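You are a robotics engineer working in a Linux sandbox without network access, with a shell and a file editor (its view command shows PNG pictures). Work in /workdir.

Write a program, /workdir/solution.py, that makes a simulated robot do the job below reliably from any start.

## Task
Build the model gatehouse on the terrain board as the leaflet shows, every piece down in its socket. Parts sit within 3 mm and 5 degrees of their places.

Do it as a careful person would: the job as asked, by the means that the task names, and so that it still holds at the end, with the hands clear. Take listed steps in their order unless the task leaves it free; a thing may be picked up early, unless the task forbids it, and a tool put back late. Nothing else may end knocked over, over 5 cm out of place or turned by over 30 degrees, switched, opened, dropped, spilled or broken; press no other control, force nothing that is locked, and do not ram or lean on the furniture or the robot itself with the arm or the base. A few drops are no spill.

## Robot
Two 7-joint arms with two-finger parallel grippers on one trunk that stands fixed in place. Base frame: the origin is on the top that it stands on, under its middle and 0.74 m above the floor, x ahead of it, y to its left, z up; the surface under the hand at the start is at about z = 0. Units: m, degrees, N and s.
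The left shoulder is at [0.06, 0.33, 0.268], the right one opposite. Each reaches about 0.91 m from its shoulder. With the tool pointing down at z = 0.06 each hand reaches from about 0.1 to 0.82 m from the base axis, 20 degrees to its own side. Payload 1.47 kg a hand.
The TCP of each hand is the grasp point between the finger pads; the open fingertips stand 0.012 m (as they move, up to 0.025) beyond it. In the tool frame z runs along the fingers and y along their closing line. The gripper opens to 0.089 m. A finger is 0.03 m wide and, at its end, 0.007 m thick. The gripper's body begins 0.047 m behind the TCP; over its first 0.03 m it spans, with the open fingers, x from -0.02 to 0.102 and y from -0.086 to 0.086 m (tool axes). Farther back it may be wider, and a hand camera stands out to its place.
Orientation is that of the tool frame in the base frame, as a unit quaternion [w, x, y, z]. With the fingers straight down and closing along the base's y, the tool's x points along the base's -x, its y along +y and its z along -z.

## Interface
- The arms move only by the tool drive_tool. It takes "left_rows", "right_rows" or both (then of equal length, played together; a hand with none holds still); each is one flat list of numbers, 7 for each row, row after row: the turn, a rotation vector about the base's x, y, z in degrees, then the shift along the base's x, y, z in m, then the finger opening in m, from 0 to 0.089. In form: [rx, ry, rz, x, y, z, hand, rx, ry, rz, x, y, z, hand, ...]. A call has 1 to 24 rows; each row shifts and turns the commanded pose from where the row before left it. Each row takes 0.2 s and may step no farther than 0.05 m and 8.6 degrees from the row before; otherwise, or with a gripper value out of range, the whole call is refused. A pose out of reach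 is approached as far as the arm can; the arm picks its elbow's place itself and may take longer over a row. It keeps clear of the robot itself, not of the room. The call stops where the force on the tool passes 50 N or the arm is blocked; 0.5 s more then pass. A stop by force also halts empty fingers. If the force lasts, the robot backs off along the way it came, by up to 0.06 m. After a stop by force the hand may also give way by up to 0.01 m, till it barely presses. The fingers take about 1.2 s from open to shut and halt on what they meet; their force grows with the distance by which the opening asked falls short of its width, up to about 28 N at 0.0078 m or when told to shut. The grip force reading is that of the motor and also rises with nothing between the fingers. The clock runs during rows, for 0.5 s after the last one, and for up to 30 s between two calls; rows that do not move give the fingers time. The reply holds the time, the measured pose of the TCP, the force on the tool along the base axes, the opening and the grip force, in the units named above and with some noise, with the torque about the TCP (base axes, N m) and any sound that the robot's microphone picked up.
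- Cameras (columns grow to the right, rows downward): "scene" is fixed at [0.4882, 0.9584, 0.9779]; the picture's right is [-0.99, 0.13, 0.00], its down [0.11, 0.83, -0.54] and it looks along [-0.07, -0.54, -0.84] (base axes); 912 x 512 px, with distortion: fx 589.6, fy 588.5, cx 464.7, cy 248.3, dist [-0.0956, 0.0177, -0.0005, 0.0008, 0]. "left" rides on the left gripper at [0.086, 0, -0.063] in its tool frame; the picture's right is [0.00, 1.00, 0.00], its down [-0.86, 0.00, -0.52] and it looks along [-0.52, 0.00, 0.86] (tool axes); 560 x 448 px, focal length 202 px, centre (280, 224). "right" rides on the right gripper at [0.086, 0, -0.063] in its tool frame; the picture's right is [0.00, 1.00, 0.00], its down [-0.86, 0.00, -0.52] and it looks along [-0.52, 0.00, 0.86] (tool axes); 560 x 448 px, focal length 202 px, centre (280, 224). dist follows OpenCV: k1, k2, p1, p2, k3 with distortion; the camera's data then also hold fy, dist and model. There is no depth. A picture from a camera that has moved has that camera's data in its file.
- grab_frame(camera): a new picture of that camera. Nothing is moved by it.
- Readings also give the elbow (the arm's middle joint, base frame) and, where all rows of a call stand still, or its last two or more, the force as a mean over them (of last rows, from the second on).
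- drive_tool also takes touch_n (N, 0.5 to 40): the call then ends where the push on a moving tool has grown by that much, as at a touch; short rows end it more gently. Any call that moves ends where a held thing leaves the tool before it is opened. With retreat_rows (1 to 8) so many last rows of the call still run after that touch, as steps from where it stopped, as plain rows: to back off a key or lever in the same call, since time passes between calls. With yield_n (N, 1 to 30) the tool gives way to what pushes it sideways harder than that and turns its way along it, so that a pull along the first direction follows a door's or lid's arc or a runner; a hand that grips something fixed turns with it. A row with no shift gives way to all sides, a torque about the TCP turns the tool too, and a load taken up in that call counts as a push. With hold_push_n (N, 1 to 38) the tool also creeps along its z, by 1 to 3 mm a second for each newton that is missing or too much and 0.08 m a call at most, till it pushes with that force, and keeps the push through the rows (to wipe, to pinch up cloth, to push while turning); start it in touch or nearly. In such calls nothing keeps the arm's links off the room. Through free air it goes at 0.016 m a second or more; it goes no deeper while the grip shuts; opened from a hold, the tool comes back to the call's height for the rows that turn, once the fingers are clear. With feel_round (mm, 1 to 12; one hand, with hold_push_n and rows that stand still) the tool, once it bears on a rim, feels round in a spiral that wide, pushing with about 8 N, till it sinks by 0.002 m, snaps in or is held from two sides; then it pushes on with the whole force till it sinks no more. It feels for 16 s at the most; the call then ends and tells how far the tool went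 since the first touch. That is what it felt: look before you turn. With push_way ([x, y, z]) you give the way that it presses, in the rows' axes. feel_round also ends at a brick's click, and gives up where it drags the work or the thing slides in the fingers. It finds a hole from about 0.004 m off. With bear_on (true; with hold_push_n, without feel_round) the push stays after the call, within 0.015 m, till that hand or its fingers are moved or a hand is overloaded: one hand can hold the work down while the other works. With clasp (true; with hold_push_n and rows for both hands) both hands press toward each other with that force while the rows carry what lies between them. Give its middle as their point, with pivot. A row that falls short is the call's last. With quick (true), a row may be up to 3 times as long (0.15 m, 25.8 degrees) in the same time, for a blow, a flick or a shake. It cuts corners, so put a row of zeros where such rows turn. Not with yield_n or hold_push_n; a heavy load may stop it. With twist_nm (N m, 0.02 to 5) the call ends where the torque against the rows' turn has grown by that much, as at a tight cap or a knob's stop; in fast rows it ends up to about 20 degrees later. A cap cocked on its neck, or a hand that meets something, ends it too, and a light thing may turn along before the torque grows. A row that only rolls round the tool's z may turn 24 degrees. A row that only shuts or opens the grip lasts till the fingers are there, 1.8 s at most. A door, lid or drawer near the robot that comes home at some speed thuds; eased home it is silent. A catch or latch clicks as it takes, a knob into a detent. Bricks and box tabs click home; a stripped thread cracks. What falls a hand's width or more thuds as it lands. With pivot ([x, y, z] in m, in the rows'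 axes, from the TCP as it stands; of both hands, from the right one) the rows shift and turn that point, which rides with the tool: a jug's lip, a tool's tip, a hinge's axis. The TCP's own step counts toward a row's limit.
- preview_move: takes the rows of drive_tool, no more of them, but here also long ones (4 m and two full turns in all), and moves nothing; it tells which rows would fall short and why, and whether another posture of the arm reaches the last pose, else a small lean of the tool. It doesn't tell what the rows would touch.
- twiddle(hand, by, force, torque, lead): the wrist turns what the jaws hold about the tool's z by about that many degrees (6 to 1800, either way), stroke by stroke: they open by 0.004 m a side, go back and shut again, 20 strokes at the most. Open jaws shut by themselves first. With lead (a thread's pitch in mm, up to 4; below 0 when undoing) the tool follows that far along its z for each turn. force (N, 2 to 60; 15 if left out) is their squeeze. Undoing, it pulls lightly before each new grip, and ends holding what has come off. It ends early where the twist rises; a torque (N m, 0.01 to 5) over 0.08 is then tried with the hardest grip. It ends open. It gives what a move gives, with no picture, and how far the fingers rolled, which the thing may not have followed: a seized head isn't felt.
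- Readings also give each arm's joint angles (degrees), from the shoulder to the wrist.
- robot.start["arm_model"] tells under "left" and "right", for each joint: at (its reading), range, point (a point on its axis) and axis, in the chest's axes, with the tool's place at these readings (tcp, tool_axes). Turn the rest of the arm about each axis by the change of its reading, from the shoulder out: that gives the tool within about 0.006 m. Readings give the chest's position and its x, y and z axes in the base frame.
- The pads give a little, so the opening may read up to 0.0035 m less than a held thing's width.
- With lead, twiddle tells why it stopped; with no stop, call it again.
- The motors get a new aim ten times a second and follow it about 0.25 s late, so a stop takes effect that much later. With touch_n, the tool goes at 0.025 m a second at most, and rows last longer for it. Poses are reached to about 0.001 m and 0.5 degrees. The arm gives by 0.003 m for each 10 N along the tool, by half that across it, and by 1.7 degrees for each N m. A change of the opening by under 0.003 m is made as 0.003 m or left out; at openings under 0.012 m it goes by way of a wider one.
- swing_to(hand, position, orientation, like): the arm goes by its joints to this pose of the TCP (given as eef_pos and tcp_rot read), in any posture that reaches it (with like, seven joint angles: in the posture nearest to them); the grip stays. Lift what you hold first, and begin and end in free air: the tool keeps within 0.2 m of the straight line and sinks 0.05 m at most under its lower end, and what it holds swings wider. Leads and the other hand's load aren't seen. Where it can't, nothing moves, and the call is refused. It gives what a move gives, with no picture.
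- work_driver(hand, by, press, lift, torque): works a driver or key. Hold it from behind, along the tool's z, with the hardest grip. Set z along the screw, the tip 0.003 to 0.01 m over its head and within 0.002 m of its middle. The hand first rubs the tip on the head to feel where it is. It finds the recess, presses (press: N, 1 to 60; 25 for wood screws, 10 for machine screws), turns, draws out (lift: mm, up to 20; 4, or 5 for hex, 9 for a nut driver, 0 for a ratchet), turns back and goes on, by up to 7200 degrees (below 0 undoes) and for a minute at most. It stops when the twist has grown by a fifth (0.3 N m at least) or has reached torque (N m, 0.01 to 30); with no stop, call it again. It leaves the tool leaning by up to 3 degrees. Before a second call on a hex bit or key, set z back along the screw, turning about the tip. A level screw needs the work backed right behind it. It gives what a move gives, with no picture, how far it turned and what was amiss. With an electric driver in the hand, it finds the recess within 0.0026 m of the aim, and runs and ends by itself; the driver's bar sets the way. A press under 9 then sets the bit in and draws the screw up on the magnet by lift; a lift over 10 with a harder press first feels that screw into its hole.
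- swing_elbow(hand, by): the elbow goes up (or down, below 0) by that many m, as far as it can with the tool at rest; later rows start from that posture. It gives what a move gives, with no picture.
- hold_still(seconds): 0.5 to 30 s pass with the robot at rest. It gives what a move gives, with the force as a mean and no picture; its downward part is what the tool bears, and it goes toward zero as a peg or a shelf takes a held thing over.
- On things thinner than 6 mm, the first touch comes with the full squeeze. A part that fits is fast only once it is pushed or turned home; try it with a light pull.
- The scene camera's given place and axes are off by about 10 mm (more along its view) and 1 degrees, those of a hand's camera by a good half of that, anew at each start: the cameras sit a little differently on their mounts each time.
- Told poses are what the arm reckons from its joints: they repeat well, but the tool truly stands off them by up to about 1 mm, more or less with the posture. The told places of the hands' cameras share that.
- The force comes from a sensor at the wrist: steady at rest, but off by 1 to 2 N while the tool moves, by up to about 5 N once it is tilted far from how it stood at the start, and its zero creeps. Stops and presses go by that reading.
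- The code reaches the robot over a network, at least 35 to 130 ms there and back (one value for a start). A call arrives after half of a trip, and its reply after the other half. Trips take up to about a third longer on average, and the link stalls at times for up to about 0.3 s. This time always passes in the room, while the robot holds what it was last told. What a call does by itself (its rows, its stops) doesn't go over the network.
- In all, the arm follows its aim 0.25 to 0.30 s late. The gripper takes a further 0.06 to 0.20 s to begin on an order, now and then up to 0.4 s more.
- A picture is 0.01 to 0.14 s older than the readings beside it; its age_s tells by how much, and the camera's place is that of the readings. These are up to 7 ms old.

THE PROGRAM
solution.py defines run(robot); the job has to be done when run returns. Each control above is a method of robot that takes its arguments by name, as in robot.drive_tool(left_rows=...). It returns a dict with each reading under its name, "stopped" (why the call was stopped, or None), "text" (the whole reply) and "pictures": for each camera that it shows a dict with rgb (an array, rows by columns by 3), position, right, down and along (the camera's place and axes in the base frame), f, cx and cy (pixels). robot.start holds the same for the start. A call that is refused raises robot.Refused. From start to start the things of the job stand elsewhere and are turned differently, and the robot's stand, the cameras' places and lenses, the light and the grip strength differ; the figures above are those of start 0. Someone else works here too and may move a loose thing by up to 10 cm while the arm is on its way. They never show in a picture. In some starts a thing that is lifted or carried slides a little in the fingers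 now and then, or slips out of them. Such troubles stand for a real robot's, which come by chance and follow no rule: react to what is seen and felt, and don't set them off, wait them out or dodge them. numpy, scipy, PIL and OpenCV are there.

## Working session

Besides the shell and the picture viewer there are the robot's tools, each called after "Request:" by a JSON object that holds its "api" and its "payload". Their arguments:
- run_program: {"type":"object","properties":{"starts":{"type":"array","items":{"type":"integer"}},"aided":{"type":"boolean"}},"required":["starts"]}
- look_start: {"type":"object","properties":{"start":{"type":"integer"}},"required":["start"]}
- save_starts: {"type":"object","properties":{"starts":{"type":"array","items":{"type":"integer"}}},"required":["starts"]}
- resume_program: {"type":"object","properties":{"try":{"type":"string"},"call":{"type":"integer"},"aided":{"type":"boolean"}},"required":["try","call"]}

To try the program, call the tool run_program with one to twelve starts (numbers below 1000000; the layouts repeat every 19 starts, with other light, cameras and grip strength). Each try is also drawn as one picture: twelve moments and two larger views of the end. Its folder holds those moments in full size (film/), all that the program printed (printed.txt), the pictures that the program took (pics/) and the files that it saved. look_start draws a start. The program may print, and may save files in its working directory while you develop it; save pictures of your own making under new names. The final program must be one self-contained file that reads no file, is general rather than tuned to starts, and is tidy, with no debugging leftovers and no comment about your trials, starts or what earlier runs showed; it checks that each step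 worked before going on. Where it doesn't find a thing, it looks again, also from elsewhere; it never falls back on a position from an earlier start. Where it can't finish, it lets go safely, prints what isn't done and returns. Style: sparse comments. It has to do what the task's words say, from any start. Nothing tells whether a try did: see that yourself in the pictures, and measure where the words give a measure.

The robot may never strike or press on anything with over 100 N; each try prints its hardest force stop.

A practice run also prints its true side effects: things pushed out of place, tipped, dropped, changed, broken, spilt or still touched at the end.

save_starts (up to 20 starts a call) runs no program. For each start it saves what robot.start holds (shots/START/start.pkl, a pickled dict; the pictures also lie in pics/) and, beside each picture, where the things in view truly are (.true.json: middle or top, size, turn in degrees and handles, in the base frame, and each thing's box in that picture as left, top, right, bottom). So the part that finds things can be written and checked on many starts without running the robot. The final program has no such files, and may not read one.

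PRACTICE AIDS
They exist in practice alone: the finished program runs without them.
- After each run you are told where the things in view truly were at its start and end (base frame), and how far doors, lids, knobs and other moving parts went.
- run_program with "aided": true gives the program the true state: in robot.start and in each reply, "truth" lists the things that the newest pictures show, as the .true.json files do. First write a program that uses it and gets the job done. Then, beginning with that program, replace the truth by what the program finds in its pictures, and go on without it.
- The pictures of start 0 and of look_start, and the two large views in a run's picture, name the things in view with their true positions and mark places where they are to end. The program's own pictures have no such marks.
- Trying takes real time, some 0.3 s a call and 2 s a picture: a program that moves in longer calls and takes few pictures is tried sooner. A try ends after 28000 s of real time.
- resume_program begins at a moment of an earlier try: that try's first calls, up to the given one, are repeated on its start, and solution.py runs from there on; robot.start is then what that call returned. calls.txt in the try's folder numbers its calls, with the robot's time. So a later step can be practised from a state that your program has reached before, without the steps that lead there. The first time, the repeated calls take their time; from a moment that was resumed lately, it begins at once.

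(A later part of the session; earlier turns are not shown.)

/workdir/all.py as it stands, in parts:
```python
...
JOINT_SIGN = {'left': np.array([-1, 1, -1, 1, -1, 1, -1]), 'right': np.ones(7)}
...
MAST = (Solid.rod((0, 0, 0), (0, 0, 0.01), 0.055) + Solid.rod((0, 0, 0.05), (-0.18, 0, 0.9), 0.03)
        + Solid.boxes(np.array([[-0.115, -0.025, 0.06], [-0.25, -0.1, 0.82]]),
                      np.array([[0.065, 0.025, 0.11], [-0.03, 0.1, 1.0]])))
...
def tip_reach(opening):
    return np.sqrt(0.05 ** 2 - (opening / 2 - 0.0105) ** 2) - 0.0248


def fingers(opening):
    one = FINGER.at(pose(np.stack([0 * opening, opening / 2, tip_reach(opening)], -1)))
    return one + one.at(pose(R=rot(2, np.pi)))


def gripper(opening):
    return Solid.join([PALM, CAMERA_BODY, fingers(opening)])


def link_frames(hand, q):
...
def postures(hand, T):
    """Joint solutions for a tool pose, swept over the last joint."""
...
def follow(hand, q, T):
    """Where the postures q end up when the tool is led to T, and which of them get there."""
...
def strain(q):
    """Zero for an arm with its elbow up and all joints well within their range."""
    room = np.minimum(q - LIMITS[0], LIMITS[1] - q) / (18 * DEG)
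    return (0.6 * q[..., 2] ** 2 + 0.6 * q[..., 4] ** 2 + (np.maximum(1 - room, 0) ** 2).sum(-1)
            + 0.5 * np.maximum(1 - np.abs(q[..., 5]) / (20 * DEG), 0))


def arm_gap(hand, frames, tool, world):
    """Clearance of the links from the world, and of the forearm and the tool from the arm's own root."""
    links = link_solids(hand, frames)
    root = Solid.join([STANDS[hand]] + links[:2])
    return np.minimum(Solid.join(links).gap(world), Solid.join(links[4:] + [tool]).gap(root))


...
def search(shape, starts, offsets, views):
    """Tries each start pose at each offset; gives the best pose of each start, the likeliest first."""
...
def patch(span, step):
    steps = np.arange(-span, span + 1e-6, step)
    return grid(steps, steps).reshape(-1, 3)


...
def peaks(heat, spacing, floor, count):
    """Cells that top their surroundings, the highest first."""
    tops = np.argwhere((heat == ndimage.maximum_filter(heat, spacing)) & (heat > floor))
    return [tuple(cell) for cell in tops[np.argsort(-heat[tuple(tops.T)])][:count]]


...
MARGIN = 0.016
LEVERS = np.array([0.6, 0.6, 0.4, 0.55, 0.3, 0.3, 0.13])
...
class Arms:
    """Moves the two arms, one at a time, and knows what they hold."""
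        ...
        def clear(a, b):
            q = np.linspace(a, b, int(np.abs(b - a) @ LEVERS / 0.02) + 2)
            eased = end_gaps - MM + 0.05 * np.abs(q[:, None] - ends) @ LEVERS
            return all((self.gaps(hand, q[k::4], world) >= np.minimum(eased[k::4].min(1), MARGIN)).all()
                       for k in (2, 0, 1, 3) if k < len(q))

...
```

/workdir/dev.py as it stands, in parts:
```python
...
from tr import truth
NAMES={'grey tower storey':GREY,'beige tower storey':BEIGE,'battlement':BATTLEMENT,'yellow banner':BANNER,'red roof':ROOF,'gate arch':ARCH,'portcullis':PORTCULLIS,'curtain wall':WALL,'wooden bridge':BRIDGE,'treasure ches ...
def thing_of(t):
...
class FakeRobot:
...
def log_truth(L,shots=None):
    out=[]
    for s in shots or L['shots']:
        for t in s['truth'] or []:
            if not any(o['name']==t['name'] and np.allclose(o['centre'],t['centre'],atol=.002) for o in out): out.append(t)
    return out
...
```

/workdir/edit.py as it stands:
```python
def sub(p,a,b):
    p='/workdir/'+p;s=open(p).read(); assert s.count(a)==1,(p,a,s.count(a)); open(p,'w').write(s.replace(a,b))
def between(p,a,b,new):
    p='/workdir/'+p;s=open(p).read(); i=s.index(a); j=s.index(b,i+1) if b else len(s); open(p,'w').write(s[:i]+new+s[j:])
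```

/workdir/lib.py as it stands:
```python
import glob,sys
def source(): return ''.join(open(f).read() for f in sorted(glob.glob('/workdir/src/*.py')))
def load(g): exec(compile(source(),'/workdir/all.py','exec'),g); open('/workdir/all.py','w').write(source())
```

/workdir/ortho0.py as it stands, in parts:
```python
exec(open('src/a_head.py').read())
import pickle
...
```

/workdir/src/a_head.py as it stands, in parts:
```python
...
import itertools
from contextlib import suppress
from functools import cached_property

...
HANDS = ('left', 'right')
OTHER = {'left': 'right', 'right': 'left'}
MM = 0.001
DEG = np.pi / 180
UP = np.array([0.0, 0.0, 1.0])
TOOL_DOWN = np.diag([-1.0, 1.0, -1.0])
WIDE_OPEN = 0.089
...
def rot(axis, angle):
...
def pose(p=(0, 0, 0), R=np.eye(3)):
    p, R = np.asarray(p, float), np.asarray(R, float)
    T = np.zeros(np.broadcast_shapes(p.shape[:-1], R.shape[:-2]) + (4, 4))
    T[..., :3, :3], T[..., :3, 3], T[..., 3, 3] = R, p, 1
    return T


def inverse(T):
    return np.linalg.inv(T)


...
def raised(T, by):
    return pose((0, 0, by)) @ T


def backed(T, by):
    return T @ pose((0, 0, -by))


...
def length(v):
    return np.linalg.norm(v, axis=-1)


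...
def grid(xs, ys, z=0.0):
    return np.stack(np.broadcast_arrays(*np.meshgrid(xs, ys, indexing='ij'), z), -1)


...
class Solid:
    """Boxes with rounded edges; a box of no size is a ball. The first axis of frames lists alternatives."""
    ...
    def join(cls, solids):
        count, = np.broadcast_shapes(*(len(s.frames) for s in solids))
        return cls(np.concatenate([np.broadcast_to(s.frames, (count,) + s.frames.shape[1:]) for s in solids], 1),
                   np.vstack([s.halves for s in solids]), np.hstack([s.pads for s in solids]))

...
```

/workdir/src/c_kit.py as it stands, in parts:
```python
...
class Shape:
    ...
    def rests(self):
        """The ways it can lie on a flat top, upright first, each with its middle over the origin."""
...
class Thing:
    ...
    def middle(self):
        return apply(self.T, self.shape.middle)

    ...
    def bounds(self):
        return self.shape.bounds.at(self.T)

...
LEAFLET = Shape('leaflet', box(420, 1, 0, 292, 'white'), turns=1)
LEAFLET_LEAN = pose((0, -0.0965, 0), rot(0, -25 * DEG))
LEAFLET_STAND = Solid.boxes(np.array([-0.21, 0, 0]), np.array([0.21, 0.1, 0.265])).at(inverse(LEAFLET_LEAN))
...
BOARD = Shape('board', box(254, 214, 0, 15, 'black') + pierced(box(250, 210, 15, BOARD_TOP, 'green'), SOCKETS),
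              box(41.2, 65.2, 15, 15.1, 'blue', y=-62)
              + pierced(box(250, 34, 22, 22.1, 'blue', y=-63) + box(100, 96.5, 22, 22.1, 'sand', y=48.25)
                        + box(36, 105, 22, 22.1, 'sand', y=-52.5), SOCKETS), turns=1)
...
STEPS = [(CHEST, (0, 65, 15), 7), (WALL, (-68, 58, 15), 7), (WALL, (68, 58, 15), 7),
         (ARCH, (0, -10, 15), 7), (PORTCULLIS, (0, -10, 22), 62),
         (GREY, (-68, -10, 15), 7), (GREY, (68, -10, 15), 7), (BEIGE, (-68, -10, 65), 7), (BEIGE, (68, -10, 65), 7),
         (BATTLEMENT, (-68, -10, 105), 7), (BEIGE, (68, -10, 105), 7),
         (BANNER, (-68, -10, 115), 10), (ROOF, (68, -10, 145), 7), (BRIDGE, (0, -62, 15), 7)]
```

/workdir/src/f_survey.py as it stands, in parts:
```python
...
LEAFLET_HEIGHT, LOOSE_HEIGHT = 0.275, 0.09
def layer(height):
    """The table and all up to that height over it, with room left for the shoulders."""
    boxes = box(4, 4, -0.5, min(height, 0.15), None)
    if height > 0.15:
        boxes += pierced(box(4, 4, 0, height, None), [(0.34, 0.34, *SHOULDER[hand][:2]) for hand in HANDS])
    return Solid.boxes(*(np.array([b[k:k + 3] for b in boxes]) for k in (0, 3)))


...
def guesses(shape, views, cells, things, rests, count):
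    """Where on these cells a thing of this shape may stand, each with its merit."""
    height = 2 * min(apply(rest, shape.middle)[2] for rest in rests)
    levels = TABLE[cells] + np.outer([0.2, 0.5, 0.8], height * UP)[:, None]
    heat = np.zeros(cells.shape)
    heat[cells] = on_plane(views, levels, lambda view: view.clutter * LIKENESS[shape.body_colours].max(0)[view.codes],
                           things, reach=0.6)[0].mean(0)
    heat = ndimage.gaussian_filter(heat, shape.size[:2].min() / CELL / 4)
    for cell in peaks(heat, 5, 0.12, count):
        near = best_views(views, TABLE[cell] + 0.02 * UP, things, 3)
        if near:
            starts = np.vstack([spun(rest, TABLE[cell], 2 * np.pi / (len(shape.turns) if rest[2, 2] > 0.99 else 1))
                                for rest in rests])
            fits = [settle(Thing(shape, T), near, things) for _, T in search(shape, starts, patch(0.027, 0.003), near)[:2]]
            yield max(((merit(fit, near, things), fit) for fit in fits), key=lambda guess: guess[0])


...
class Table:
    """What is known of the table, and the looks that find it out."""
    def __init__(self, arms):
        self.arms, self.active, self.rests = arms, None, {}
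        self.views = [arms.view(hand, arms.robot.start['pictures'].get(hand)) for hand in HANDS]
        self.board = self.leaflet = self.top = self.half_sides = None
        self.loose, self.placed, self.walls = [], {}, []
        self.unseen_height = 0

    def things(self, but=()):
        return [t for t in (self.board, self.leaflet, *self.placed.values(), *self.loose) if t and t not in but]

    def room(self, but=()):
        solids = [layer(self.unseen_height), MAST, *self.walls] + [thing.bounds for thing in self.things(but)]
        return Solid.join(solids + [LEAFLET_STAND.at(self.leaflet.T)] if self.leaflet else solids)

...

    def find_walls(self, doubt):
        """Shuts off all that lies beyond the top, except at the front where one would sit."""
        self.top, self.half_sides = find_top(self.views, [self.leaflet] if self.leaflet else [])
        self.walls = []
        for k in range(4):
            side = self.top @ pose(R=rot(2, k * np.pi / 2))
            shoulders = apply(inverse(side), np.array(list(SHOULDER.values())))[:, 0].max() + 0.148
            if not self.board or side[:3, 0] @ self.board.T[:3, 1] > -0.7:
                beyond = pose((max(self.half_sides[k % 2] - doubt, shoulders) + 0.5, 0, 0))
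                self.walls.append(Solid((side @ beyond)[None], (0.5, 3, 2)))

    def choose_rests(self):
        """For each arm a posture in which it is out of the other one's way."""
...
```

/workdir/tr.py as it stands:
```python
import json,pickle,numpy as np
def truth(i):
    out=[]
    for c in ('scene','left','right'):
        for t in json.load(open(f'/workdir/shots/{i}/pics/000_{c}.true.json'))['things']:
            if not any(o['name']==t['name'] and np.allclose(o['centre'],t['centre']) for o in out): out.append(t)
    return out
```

```bash
cd /workdir && python3 - <<'E'
from edit import *
sub('src/f_survey.py',"search(shape, starts, patch(0.027, 0.003), near)[:2]]","search(shape, starts, offsets, near)[:2]]")
sub('src/f_survey.py',"    for cell in peaks(heat, 5, 0.12, count):","    offsets = patch(max(0.024, 0.5 * shape.size[:2].max()), 0.003)\n    for cell in peaks(heat, 5, 0.12, count):")
E
cat > src/g_plan.py <<'E'


# ---------------------------------------------------------------- choosing how to take a piece

PAD = grid(np.arange(-16.5, 17, 3) * MM, np.arange(-46.5, 2, 3) * MM)[..., :2]
LEEWAY, RELEASE = 0.018, 0.008


@lru_cache(None)
def grasps(shape):
    """All ways to pinch a shape: tool poses in its frame, widths, how far to back out, and costs."""
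    lo, hi = (shape.solid.frames[0, :, :3, 3] + sign * shape.solid.halves for sign in (-1, 1))
    steps = np.arange(-150, 151) * MM
    firm = (np.abs(PAD[..., 0]) < 0.014) & (PAD[..., 1] < -MM) & (PAD[..., 1] > -0.03)
    found = []
    for axis in (0, 1):
        plane = [1 - axis, 2]
        cells = grid(steps, steps)[:, :, None, :2] + 0.1 * MM
        widths = (((cells > lo[:, plane]) & (cells < hi[:, plane])).all(-1) * 2 * hi[:, axis]).max(-1)
        span = round((shape.size[1 - axis] / 2 + 0.012) / 0.004)
        tips = grid(np.arange(-span, span + 1) * 0.004, np.arange(-0.0185, shape.size[2] + 0.02, 0.004)).reshape(-1, 3)[:, :2]
        for side, pitch in itertools.product((0, np.pi), np.arange(0, 360, 15) * DEG):
            R = rot(2, side + (1 - axis) * np.pi / 2) @ rot(1, pitch) @ TOOL_DOWN
            points = tips[:, None, None] + PAD @ R[plane][:, [0, 2]].T
            met = widths[tuple(np.moveaxis(np.round(points / MM).astype(int) + 150, -1, 0))]
            width = met.max((1, 2))
            touch = firm & (met > width[:, None, None] - 0.5 * MM)
            k = np.flatnonzero((width > 0) & (touch.sum((1, 2)) >= 6))
            width, touch, points, count = width[k], touch[k], points[k], touch[k].sum((1, 2))
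            centre = (points * touch[..., None]).sum((1, 2)) / count[:, None]
            spread = (length(points - centre[:, None, None]) * touch).sum((1, 2)) / count
            lever = length((centre - shape.balance[plane]) * [1, 0.3])
            place = np.zeros((len(k), 3))
            place[:, plane] = tips[k]
            tools = pose(place - np.outer(tip_reach(width), R[:, 2]), R)
            depth = place @ R[:, 2] - (shape.corners @ R[:, 2]).min()
            cost = (0.004 + 0.3 * lever) / spread + 6 / count + 8 * np.maximum(width - 0.06, 0) + 3 * depth
            free = gripper(width + RELEASE).at(tools).gap(shape.solid, 0.004) > 0.003
            found.append([a[free] for a in (tools, width, depth + 0.008, cost, np.full(len(k), len(found)))])
    return [np.concatenate(a) for a in zip(*found)]


def ready_opening(width):
    return np.minimum(width + LEEWAY, WIDE_OPEN)


def rise(solid, world):
    """How far a solid has to go up to be well clear."""
    heights = np.arange(0.01, 0.25, 0.01)
    return heights[np.argmax(np.r_[solid.at(pose(np.outer(heights, UP))).gap(world)[:-1], 1] > MARGIN + 0.002)]


class Station:
    """A place at which a piece is taken or left, and the grasps that have room there."""

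    def __init__(self, table, shape, T, but=(), taking=False):
        self.table, self.shape, self.T, self.but = table, shape, T, but
        tools, self.widths, self.depths, _, _ = grasps(shape)
        self.tools = T @ tools
        self.openings = ready_opening(self.widths) if taking else self.widths + RELEASE
        self.room = table.room(but, 0)
        downward = -self.tools[:, 2, 2]
        self.cost = np.full(len(tools), np.inf)
        k = np.flatnonzero(downward > -0.05)
        k = k[fingers(self.widths[k]).at(self.tools[k]).gap(self.room, 0.003) > 0.002]
        gap = gripper(self.openings[k]).at(self.tools[k]).gap(self.room, 0.008)
        self.cost[k] = np.where(gap > 0.002, 2.5 * (1 - downward[k]) + 0.6 * (1 - gap / 0.008) ** 2, np.inf)
        self.solved = {}

    def reach(self, hand, k):
        """The cost of a posture for this grasp, and the postures above it with the hand empty and laden."""
        if (hand, k) not in self.solved:
            self.solved[hand, k] = self.solve(hand, k)
        return self.solved[hand, k]

    def solve(self, hand, k):
        tool, q = self.tools[k], postures(hand, self.tools[k])
        if not len(q):
            return None
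        table, empty = self.table, gripper(self.openings[k])
        laden = gripper(self.widths[k]) + self.shape.bounds.at(inverse(tool) @ self.T)
        away, aloft = backed(tool, self.depths[k]), table.room(self.but)
        ways = ([backed(tool, self.depths[k] / 2), away,
                 raised(away, rise(empty.at(away), aloft + self.shape.bounds.at(self.T)))],
                [raised(tool, share * rise(laden.at(tool), aloft)) for share in (0.33, 0.67, 1)])
        if gripper(self.openings[k]).at(np.array(ways[0] + ways[1])).gap(self.room).min() < 0.002:
            return None
        q = q[np.argsort(strain(q))[:24:2]]
        other = table.other_arm(hand)
        cost, ends = np.zeros(len(q)), []
        for way in ways:
            at = q
            for T in [tool, *way]:
                at, arrived = follow(hand, at, T)
                frames = link_frames(hand, at)
                solid = empty.at(frames[-1])
                gap = np.minimum(arm_gap(hand, frames, solid, self.room + other), solid.gap(other))
                cost = np.maximum(cost, np.where(arrived & (gap > 0.008), strain(at) + 2 * (1 - gap / 0.03) ** 2, np.inf))
                if cost.min() == np.inf:
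                    return None
            ends.append(at)
        best = cost.argmin()
        return cost[best], ends[0][best], ends[1][best]


Move = namedtuple('Move', 'cost hand grasp source target')


def best_move(source, targets, hands=HANDS, enough=np.inf):
    """The best way to carry a piece from the source to one of the targets, if there is any."""
    *_, own_cost, kinds = grasps(source.shape)
    options = []
    for target in targets:
        cost = own_cost + source.cost + target.cost
        order = np.argsort(cost)[:np.isfinite(cost).sum()]
        options += [(cost[k], k, target) for k in order[np.unique(kinds[order], return_index=True)[1]]]
    best = None
    for cost, k, target in sorted(options, key=lambda option: option[0]):
        for hand in hands:
            if cost + 0.15 > (best.cost if best else enough):
                return best
            if len(postures(hand, target.tools[k])) and source.reach(hand, k) and target.reach(hand, k):
                (taking, _, start), (leaving, _, end) = source.reach(hand, k), target.reach(hand, k)
                total = cost + 0.5 * (taking + leaving) + 0.3 * length((start - end) * LEVERS) + 0.3 * (hand != source.table.active)
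                if total < (best.cost if best else enough):
                    best = Move(total, hand, k, source, target)
    return best
E
python3 - <<'E'
from edit import *
sub('src/a_head.py','from contextlib import suppress\nfrom functools import cached_property','from collections import namedtuple\nfrom contextlib import suppress\nfrom functools import cached_property, lru_cache')
between('src/f_survey.py','    def room(','    def find_walls','''    def room(self, but=(), unseen_height=None):
        """All but the arms. What has not just been seen may stand anywhere, up to some height."""
        solids = [layer(self.unseen_height if unseen_height is None else unseen_height), MAST, *self.walls, *self.unknown]
        solids += [thing.bounds for thing in self.things(but)]
        return Solid.join(solids + [LEAFLET_STAND.at(self.leaflet.T)] if self.leaflet else solids)

    def other_arm(self, hand):
        """The other arm once it has made way, with the berth that the robot gives it."""
        other = OTHER[hand]
        body = self.arms.body(other, self.rests.get(other) if self.active == other else None)
        return Solid(body.frames, body.halves, body.pads + 0.035 * (body.frames[0, :, 2, 3] > 0.24))

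    def world(self, hand):
        return self.room() + self.other_arm(hand)

''')
sub('src/f_survey.py',"self.loose, self.placed, self.walls = [], {}, []","self.loose, self.placed, self.walls, self.unknown = [], {}, [], []")
E
cat >> dev.py <<'E'
def truth_table(i):
    d=pickle.load(open(f'shots/{i}/start.pkl','rb'));arms=Arms(FakeRobot(d));t=Table(arms)
    T=[x for x in map(thing_of,truth(i)) if x]
    t.board=[x for x in T if x.shape is BOARD][0];lf=[x for x in T if x.shape is LEAFLET]
    t.leaflet=lf[0] if lf else Thing(LEAFLET,t.board.T@pose((0,.36,0))@LEAFLET_LEAN)
    t.loose=[x for x in T if x.shape not in (BOARD,LEAFLET)]
    global find_top
    old=find_top;find_top=lambda *a:(t.board.T@pose((0,.06,0)),np.array([.75,.45]));t.find_walls(.005);find_top=old
    t.unseen_height=LOOSE_HEIGHT;t.choose_rests()
    for h in HANDS: d[h+'_joint angles']=np.degrees(t.rests[h])*JOINT_SIGN[h]
    return t
E
cat > t18.py <<'E'
from dev import *
import sys
for i in map(int,sys.argv[1:]):
    t=truth_table(i);t0=time.time();msg=[]
    for n,(shape,p,depth) in enumerate(STEPS):
        goal=t.board.T@pose(np.array(p)*MM);targets=[Station(t,shape,goal@u) for u in shape.turns]
        C=[x for x in t.loose if x.shape is shape]
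        if not C: msg.append('?');t.placed[n]=Thing(shape,goal);continue
        M=[(best_move(Station(t,shape,x.T,[x],True),targets),x) for x in C];m,x=min(M,key=lambda a:a[0].cost if a[0] else 99)
        if m:
            k=m.grasp;g=grasps(shape);tilt=np.degrees(np.arccos(-g[0][k][2,2]))*np.sign(g[0][k][2,0]);t.active=m.hand
            msg.append(f'{shape.name[:4]}:{m.hand[0]}{m.cost:.1f}'+(f'/{tilt:.0f}' if abs(tilt)>1 else ''))
        else: msg.append(f'{shape.name[:4]}:NONE{x.middle[:2].round(2)}')
        t.loose.remove(x);t.placed[n]=Thing(shape,goal)
    print(i,t.board.middle[:2].round(2),' '.join(msg),round(time.time()-t0),flush=True)
E
python3 - <<'E'
from dev import *
for s in dict.fromkeys(s for s,_,_ in STEPS):
    t0=time.time();g=grasps(s);k=np.argmin(g[3]+3*(1+g[0][:,2,2]));print(s.name,len(g[0]),round(time.time()-t0,1),np.unique(g[1].round(3)),'best',(g[0][k][:3,3]*1000).round(),g[1][k],g[3][k].round(2))
E
timeout 500 python3 t18.py 0 8
```

```text
chest 12426 0.4 [0.022 0.034] best [ 0.  0. 27.] 0.022 0.55
curtain wall 21714 0.9 [0.016 0.074] best [ 0.  0. 35.] 0.016 0.55
gate arch 23669 1.3 [0.022 0.074 0.078] best [ 0.  0. 71.] 0.022 0.69
portcullis 18825 0.6 [0.004 0.04 ] best [ 0.  0. 50.] 0.004 0.58
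grey storey 25106 1.1 [0.04  0.052] best [ 0.  0. 36.] 0.052000000000000005 0.55
beige storey 23236 0.9 [0.04  0.052] best [ 0.  0. 32.] 0.052000000000000005 0.54
battlement 17814 1.0 [0.04  0.057] best [ 0.  0. 27.] 0.05700000000000001 0.62
banner 11509 0.5 [0.005 0.014 0.026] best [ 0.  0. 62.] 0.005 0.7
roof 11192 0.7 [0.04  0.057] best [ 0.  0. 23.] 0.057 1.08
bridge 13896 0.5 [0.04  0.064] best [ 0.  0. 18.] 0.04000000000000001 0.63Traceback (most recent call last):
  File "/workdir/t18.py", line 4, in <module>
    t=truth_table(i);t0=time.time();msg=[]
  File "/workdir/dev.py", line 59, in truth_table
    t.board=[x for x in T if x.shape is BOARD][0];lf=[x for x in T if x.shape is LEAFLET]
            ~~~~~~~~~~~~~~~~~~~~~~~~~~~~~~~~~~^^^
IndexError: list index out of range
```

```bash
cd /workdir && ls shots | tr '\n' ' '; python3 - <<'E'
from edit import *
sub('dev.py',"T=[x for x in map(thing_of,truth(i)) if x]","import glob;logs=sorted(glob.glob(f'runs/00[78]_start{i}/log.pkl'))\n    T=[x for x in map(thing_of,log_truth(pickle.load(open(logs[-1],'rb'))) if logs else truth(i)) if x]")
from tr import truth
for i in (6,12,13,14,15,16,17,18): n=[t['name'] for t in truth(i)];print(i,len(n),'terrain board' in n)
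E
timeout 550 python3 t18.py 0 8
```

```text
0 1 10 11 12 13 14 15 16 17 18 2 3 4 5 6 7 8 9 6 16 True
12 16 True
13 16 True
14 16 True
15 16 True
16 16 True
17 15 True
18 16 True
0 [0.4  0.31] ches:l1.5 curt:l0.8 curt:r1.4 gate:l1.2 port:l1.3 grey:l1.5 grey:l1.7 beig:l0.7 beig:l0.9 batt:l0.8 beig:l0.9/-15 bann:l1.0 roof:l2.3/-15 brid:l2.3 50
8 [0.32 0.05] ches:r1.1 curt:r0.8 curt:l1.1 gate:l1.1/-15 port:l2.9/-30 grey:l1.7 grey:l1.8 beig:l0.7 beig:l0.8 batt:l0.8 beig:l0.9 bann:l1.2/-15 roof:r1.7 brid:r4.4 39
```

```bash
cd /workdir && export OMP_NUM_THREADS=1 OPENBLAS_NUM_THREADS=1; (timeout 570 python3 t18.py 1 2 3 4 5 6 7 9 10 > o1.txt 2>&1 &  timeout 570 python3 t18.py 11 12 13 14 15 16 17 18 > o2.txt 2>&1; wait); cat o1.txt o2.txt
```

```text
1 [0.33 0.17] ches:r1.5 curt:r0.7 curt:l1.1 gate:l1.0 port:l1.3 grey:l1.6 grey:l1.7 beig:l0.7 beig:l0.8 batt:l0.9 beig:l1.8/-30 bann:l1.3/-15 roof:l1.3 brid:l2.7 49
2 [0.32 0.35] ches:l1.4 curt:l0.8 curt:l0.8 gate:l1.3/-15 port:l1.5 grey:l1.8 grey:l1.9 beig:l1.0 beig:l1.1 batt:l1.6/15 beig:l1.8/-30 bann:l1.0 roof:l1.4 brid:l4.4 43
3 [0.33 0.17] ches:r2.3/15 curt:l1.1 curt:l1.2 gate:l0.9 port:l1.3 grey:l1.6 grey:l1.7 beig:l0.7 beig:l0.9 batt:l1.0 beig:l1.6/-30 bann:l0.9 roof:l2.7/-15 brid:l2.8 44
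4 [0.32 0.25] ches:r1.2 curt:l1.0 curt:l1.1 gate:l1.1 port:l1.5 grey:l2.0 grey:l1.7 beig:l1.0 beig:l0.7 batt:l2.1/-30 beig:l0.9/15 bann:l0.9 roof:l1.4 brid:l4.9 43
5 [0.26 0.3 ] ches:l1.5 curt:l1.0 curt:l0.8 gate:l1.5/-15 port:l2.0 grey:l2.4/-15 grey:l2.4/15 beig:l1.3/-15 beig:l1.2/-15 batt:l1.1/-15 beig:l1.9/-30 bann:l1.1 roof:l1.4 brid:l4.9 49
6 [0.32 0.05] ches:r1.2 curt:r0.7 curt:r0.9 gate:l1.2 port:l2.3/-15 grey:l1.8 grey:l2.4/-15 beig:l0.7 beig:l0.7 batt:l0.8 beig:l1.4/-15 bann:l1.1/-15 roof:r1.6 brid:r2.3 40
7 [ 0.4  -0.31] ches:r1.2 curt:r0.7 curt:r0.7 gate:l2.4/-15 port:l2.0/15 grey:l1.6 grey:l3.0/-15 beig:l0.7 beig:r1.0 batt:r0.9 beig:r0.8 bann:r1.2/-15 roof:r1.3 brid:NONE[ 0.81 -0.55] 38
9 [0.32 0.25] ches:r1.3 curt:l1.2 curt:l2.9/-30 gate:l1.2 port:l1.5 grey:r2.0 grey:l2.5 beig:l1.0 beig:l0.7 batt:l1.1 beig:l1.0/15 bann:l1.4/-15 roof:l1.3 brid:l4.3/-15 46
10 [0.26 0.1 ] ches:r2.2/-15 curt:r0.8 curt:r1.0 gate:r0.9 port:r1.3 grey:r1.7 grey:l2.6/-15 beig:l0.8 beig:l1.1 batt:l0.8 beig:r1.9/-15 bann:l1.3 roof:l2.4/15 brid:NONE[ 0.29 -0.32] 48
11 [ 0.5  -0.04] ches:l1.6/-15 curt:r2.1/15 curt:r5.3/60 gate:r2.1/-30 port:r1.5 grey:r1.6 grey:l1.8 beig:l0.7 beig:l1.6/30 batt:l0.7 beig:r1.9/30 bann:r1.5 roof:r1.2 brid:r2.1 46
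12 [ 0.32 -0.05] ches:r1.5 curt:r0.8 curt:l2.2/-15 gate:l1.2/-15 port:l1.8/-15 grey:l1.6 grey:l1.6 beig:r1.1 beig:r1.3/-15 batt:r0.8 beig:l2.2/-30 bann:l1.7/-30 roof:r1.6 brid:r2.1 50
13 [ 0.32 -0.05] ches:r1.5 curt:r0.8 curt:r1.8/-15 gate:r0.9 port:r1.7/-15 grey:r1.7 grey:l3.5/-30 beig:l0.6 beig:l0.7 batt:l0.8 beig:r1.3/-15 bann:l1.8/-15 roof:r1.6 brid:r2.5/-15 46
14 [0.32 0.25] ches:l1.2 curt:l0.8 curt:l1.0 gate:l1.4/-15 port:l1.4 grey:l2.0 grey:l1.8 beig:l1.0 beig:l0.8 batt:l1.0 beig:l0.8 bann:l0.9 roof:l2.2/-15 brid:l4.4/-15 42
15 [0.26 0.15] ? curt:r1.1 curt:l1.1 gate:l1.3/-15 port:l1.7 grey:l2.3/-15 grey:r3.2/15 beig:r1.0/-15 beig:r0.6 batt:r1.2/15 beig:l1.1 bann:l1.8/-30 roof:l1.2 brid:l3.4 46
16 [0.33 0.17] ches:r1.2 curt:r0.8 curt:l1.4 gate:l0.8 port:l1.3 grey:l1.6 grey:l1.7 beig:l0.7 beig:l0.7 batt:l0.9 beig:l0.7 bann:l0.8 roof:r2.8/-15 brid:l3.1 36
17 [0.32 0.05] ? curt:l1.1 curt:r1.0 gate:l1.6/-15 port:l1.8 grey:l1.6 grey:l1.6 beig:l0.7 beig:l0.8 ? beig:l0.8 bann:l0.8 roof:l1.3 brid:l2.3 38
18 [ 0.32 -0.05] ches:r3.0/-30 curt:r1.1/-15 curt:l1.2 gate:l0.8 port:l1.3 grey:l1.7 grey:l2.1/-15 beig:l0.7 beig:l0.7 batt:l0.8 beig:l1.0/15 bann:l1.7/-30 roof:r1.6 brid:r2.9/-15 42
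```

```bash
cd /workdir && python3 - <<'E'
from edit import *
P='src/g_plan.py'
between(P,'@lru_cache','def ready_opening','''Grasps = namedtuple('Grasps', 'tools widths depths costs kinds')
Reach = namedtuple('Reach', 'cost empty laden')
Move = namedtuple('Move', 'cost hand source take target leave')


@lru_cache(None)
def grasps(shape):
    """All ways to pinch a shape, once for each of its turns. A depth tells how far the hand has to back out."""
    lo, hi = (shape.solid.frames[0, :, :3, 3] + sign * shape.solid.halves for sign in (-1, 1))
    cells = grid(*[np.arange(-150, 151) * MM] * 2)[:, :, None, :2] + 0.1 * MM
    firm = (np.abs(PAD[..., 0]) < 0.014) & (PAD[..., 1] < -MM) & (PAD[..., 1] > -0.03)
    found = []
    for axis in range(4 // len(shape.turns)):
        plane = [1 - axis, 2]
        widths = (((cells > lo[:, plane]) & (cells < hi[:, plane])).all(-1) * 2 * hi[:, axis]).max(-1)
        span = round((shape.size[1 - axis] / 2 + 0.012) / 0.004)
        tips = grid(np.arange(-span, span + 1) * 0.004, np.arange(-0.0185, shape.size[2] + 0.02, 0.004))[..., :2].reshape(-1, 2)
        for pitch in np.arange(0, 360, 15) * DEG:
            R = rot(2, (1 - axis) * np.pi / 2) @ rot(1, pitch) @ TOOL_DOWN
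            points = tips[:, None, None] + PAD @ R[plane][:, [0, 2]].T
            met = widths[tuple(np.moveaxis(np.round(points / MM).astype(int) + 150, -1, 0))]
            width = met.max((1, 2))
            touch = firm & (met > width[:, None, None] - 0.5 * MM)
            k = np.flatnonzero((width > 0) & (touch.sum((1, 2)) >= 6))
            width, touch, points, count = width[k], touch[k], points[k], touch[k].sum((1, 2))
            centre = (points * touch[..., None]).sum((1, 2)) / count[:, None]
            spread = (length(points - centre[:, None, None]) * touch).sum((1, 2)) / count
            lever = length((centre - shape.balance[plane]) * [1, 0.3])
            tip = tips[k] @ np.eye(3)[plane]
            tools = pose(tip - np.outer(tip_reach(width), R[:, 2]), R)
            depth = tip @ R[:, 2] - (shape.corners @ R[:, 2]).min()
            cost = (0.004 + 0.3 * lever) / spread + 6 / count + 8 * np.maximum(width - 0.06, 0) + 3 * depth
            good = (gripper(width + RELEASE).at(tools).gap(shape.solid, 0.004) > 0.003) & (cost < 4)
            found.append([a[good] for a in (tools, width, depth + 0.008, cost, np.full(len(k), len(found)))])
    tools, widths, depths, costs, kinds = (np.concatenate(a) for a in zip(*found))
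    return Grasps(np.vstack(shape.turns[:, None] @ tools), *(np.tile(a, len(shape.turns)) for a in (widths, depths, costs)),
                  np.hstack([kinds + turn * len(found) for turn in range(len(shape.turns))]))


''')
between(P,'def ready_opening',None,'''def rise(solid, world):
    """How far a solid has to go up to be well clear."""
    heights = np.arange(0.01, 0.25, 0.01)
    return heights[np.argmax(np.r_[solid.at(pose(np.outer(heights, UP))).gap(world)[:-1], 1] > MARGIN + 0.002)]


class Station:
    """A place at which a piece is taken or left, and the grasps that have room there."""

    def __init__(self, table, piece, but, play):
        self.table, self.piece, self.grasps = table, piece, grasps(piece.shape)
        self.room, self.aloft = table.room(but, 0), table.room(but)
        self.tools = piece.T @ self.grasps.tools
        self.openings = np.minimum(self.grasps.widths + play, WIDE_OPEN)
        downward = -self.tools[:, 2, 2]
        k = np.flatnonzero(downward > -0.05)
        k = k[fingers(self.grasps.widths[k]).at(self.tools[k]).gap(self.room, 0.003) > 0.002]
        gap = gripper(self.openings[k]).at(self.tools[k]).gap(self.room, 0.008)
        self.costs = np.full(len(self.tools), np.inf)
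        self.costs[k] = np.where(gap > 0.002, 2.5 * (1 - downward[k]) + 0.6 * (1 - gap / 0.008) ** 2, np.inf)
        self.reach = lru_cache(None)(self.reach)

    def reach(self, hand, k):
        """The best way for an arm to get there with this grasp: its postures aloft, empty and laden."""
        tool, q = self.tools[k], postures(hand, self.tools[k])
        if not len(q):
            return None
        empty, laden = gripper(self.openings[k]), gripper(self.grasps.widths[k]).at(tool) + self.piece.bounds
        away, lift = backed(tool, self.grasps.depths[k]), rise(laden, self.aloft)
        ways = ([tool, backed(tool, self.grasps.depths[k] / 2), away,
                 raised(away, rise(empty.at(away), self.aloft + self.piece.bounds))],
                [raised(tool, share * lift) for share in (0.33, 0.67, 1)])
        if empty.at(np.vstack(ways)).gap(self.room).min() < 0.002:
            return None
        q, other = q[np.argsort(strain(q))[:24:2]], self.table.other_arm(hand)
        cost, ends = np.zeros(len(q)), [q] * 2
        for n, way in enumerate(ways):
            for T in way:
                ends[n], arrived = follow(hand, ends[n], T)
                frames = link_frames(hand, ends[n])
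                solid = empty.at(frames[-1])
                gap = np.minimum(arm_gap(hand, frames, solid, self.room + other), solid.gap(other))
                cost = np.maximum(cost, np.where(arrived & (gap > 0.008), strain(ends[n]) + 2 * (1 - gap / 0.03) ** 2, np.inf))
                if cost.min() == np.inf:
                    return None
        return Reach(cost.min(), *(end[cost.argmin()] for end in ends))


def best_move(source, target):
    """The best way to carry a piece from one station to another, if there is any."""
    ways, options, best = source.grasps, [], None
    count = len(ways.tools)
    for shift in range(0, count, count // len(source.piece.shape.turns)):
        cost = ways.costs + source.costs + np.roll(target.costs, -shift)
        order = np.argsort(cost)[:np.isfinite(cost).sum()]
        options += [(cost[k], k, (k + shift) % count) for k in order[np.unique(ways.kinds[order], return_index=True)[1]]]
    for (cost, take, leave), hand in itertools.product(sorted(options), HANDS):
        if best and cost + 0.3 > best.cost:
            break
        if len(postures(hand, source.tools[take])) and (end := target.reach(hand, leave)) and (start := source.reach(hand, take)):
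            cost += 0.5 * (start.cost + end.cost) + 0.3 * length((start.laden - end.laden) * LEVERS)
            cost += 0.3 * (hand != source.table.active)
            if not best or cost < best.cost:
                best = Move(cost, hand, source, take, target, leave)
    return best
''')
E
cat > t18.py <<'E'
from dev import *
import sys
for i in map(int,sys.argv[1:]):
    t=truth_table(i);t0=time.time();msg=[]
    for n,(shape,p,depth) in enumerate(STEPS):
        goal=Thing(shape,t.board.T@pose(np.array(p)*MM));target=Station(t,goal,[],RELEASE)
        C=[x for x in t.loose if x.shape is shape]
        if not C: msg.append('?');t.placed[n]=goal;continue
        M=[(best_move(Station(t,x,[x],LEEWAY),target),x) for x in C];m,x=min(M,key=lambda a:a[0].cost if a[0] else 99)
        if m:
            g=grasps(shape).tools[m.take];tilt=np.degrees(np.arccos(-g[2,2]))*np.sign(g[2,0]);t.active=m.hand
            msg.append(f'{shape.name[:4]}:{m.hand[0]}{m.cost:.1f}'+(f'/{tilt:.0f}' if abs(tilt)>1 else ''))
        else: msg.append(f'{shape.name[:4]}:NONE{x.middle[:2].round(2)}')
        t.loose.remove(x);t.placed[n]=goal
    print(i,t.board.middle[:2].round(2),' '.join(msg),round(time.time()-t0),flush=True)
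E
export OMP_NUM_THREADS=1; python3 -m cProfile -s cumtime t18.py 8 10 | head -32 | cut -c1-220
```

```text
8 [0.32 0.05] ches:r1.1 curt:r0.8 curt:l1.1 gate:l1.1 port:l2.9/-30 grey:l1.6 grey:l1.6 beig:l0.7 beig:l0.8 batt:l0.9 beig:l0.9 bann:l1.2/-15 roof:r1.7 brid:r4.4 23
10 [0.26 0.1 ] ches:r2.2/-15 curt:r0.8 curt:l1.2/-15 gate:l1.0 port:l1.3 grey:l1.7 grey:l2.3/-15 beig:l0.8 beig:l1.1 batt:l0.8 beig:r1.9/-15 bann:l1.3 roof:l2.4/-15 brid:NONE[ 0.29 -0.32] 30
         15454243 function calls (15436260 primitive calls) in 54.478 seconds

   Ordered by: cumulative time

   ncalls  tottime  percall  cumtime  percall filename:lineno(function)
    533/1    0.005    0.000   54.479   54.479 {built-in method builtins.exec}
        1    0.003    0.003   54.479   54.479 t18.py:1(<module>)
    17037   14.576    0.001   39.724    0.002 all.py:127(gap)
       66    0.355    0.005   34.402    0.521 all.py:1167(__init__)
       38    0.035    0.001   18.708    0.492 all.py:1206(best_move)
      826    0.175    0.000   18.082    0.022 all.py:1180(reach)
   384990   13.330    0.000   13.330    0.000 {method 'reduce' of 'numpy.ufunc' objects}
    34074    1.501    0.000    9.338    0.000 all.py:92(outside)
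     4681    0.053    0.000    7.646    0.002 all.py:264(arm_gap)
   146720    0.138    0.000    7.507    0.000 all.py:80(length)
   146720    1.888    0.000    7.351    0.000 _linalg.py:2623(norm)
    60941    0.040    0.000    5.296    0.000 {method 'max' of 'numpy.ndarray' objects}
    60941    0.022    0.000    5.256    0.000 _methods.py:41(_amax)
     4657    0.477    0.000    4.659    0.001 all.py:240(follow)
       10    0.849    0.085    3.377    0.338 all.py:1124(grasps)
    51111    0.102    0.000    2.926    0.000 all.py:136(<genexpr>)
    32227    1.831    0.000    2.915    0.000 numeric.py:1556(cross)
    34074    0.018    0.000    2.799    0.000 einsumfunc.py:1057(einsum)
    34074    2.780    0.000    2.780    0.000 {built-in method numpy._core._multiarray_umath.c_einsum}
    71305    0.055    0.000    2.432    0.000 fromnumeric.py:51(_wrapfunc)
    34524    0.019    0.000    2.318    0.000 fromnumeric.py:2018(nonzero)
    53296    1.517    0.000    2.272    0.000 all.py:124(at)
    34524    2.264    0.000    2.264    0.000 {method 'nonzero' of 'numpy.ndarray' objects}
    19053    0.524    0.000    2.136    0.000 all.py:196(link_frames)
    27324    0.568    0.000    2.051    0.000 all.py:115(join)
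```

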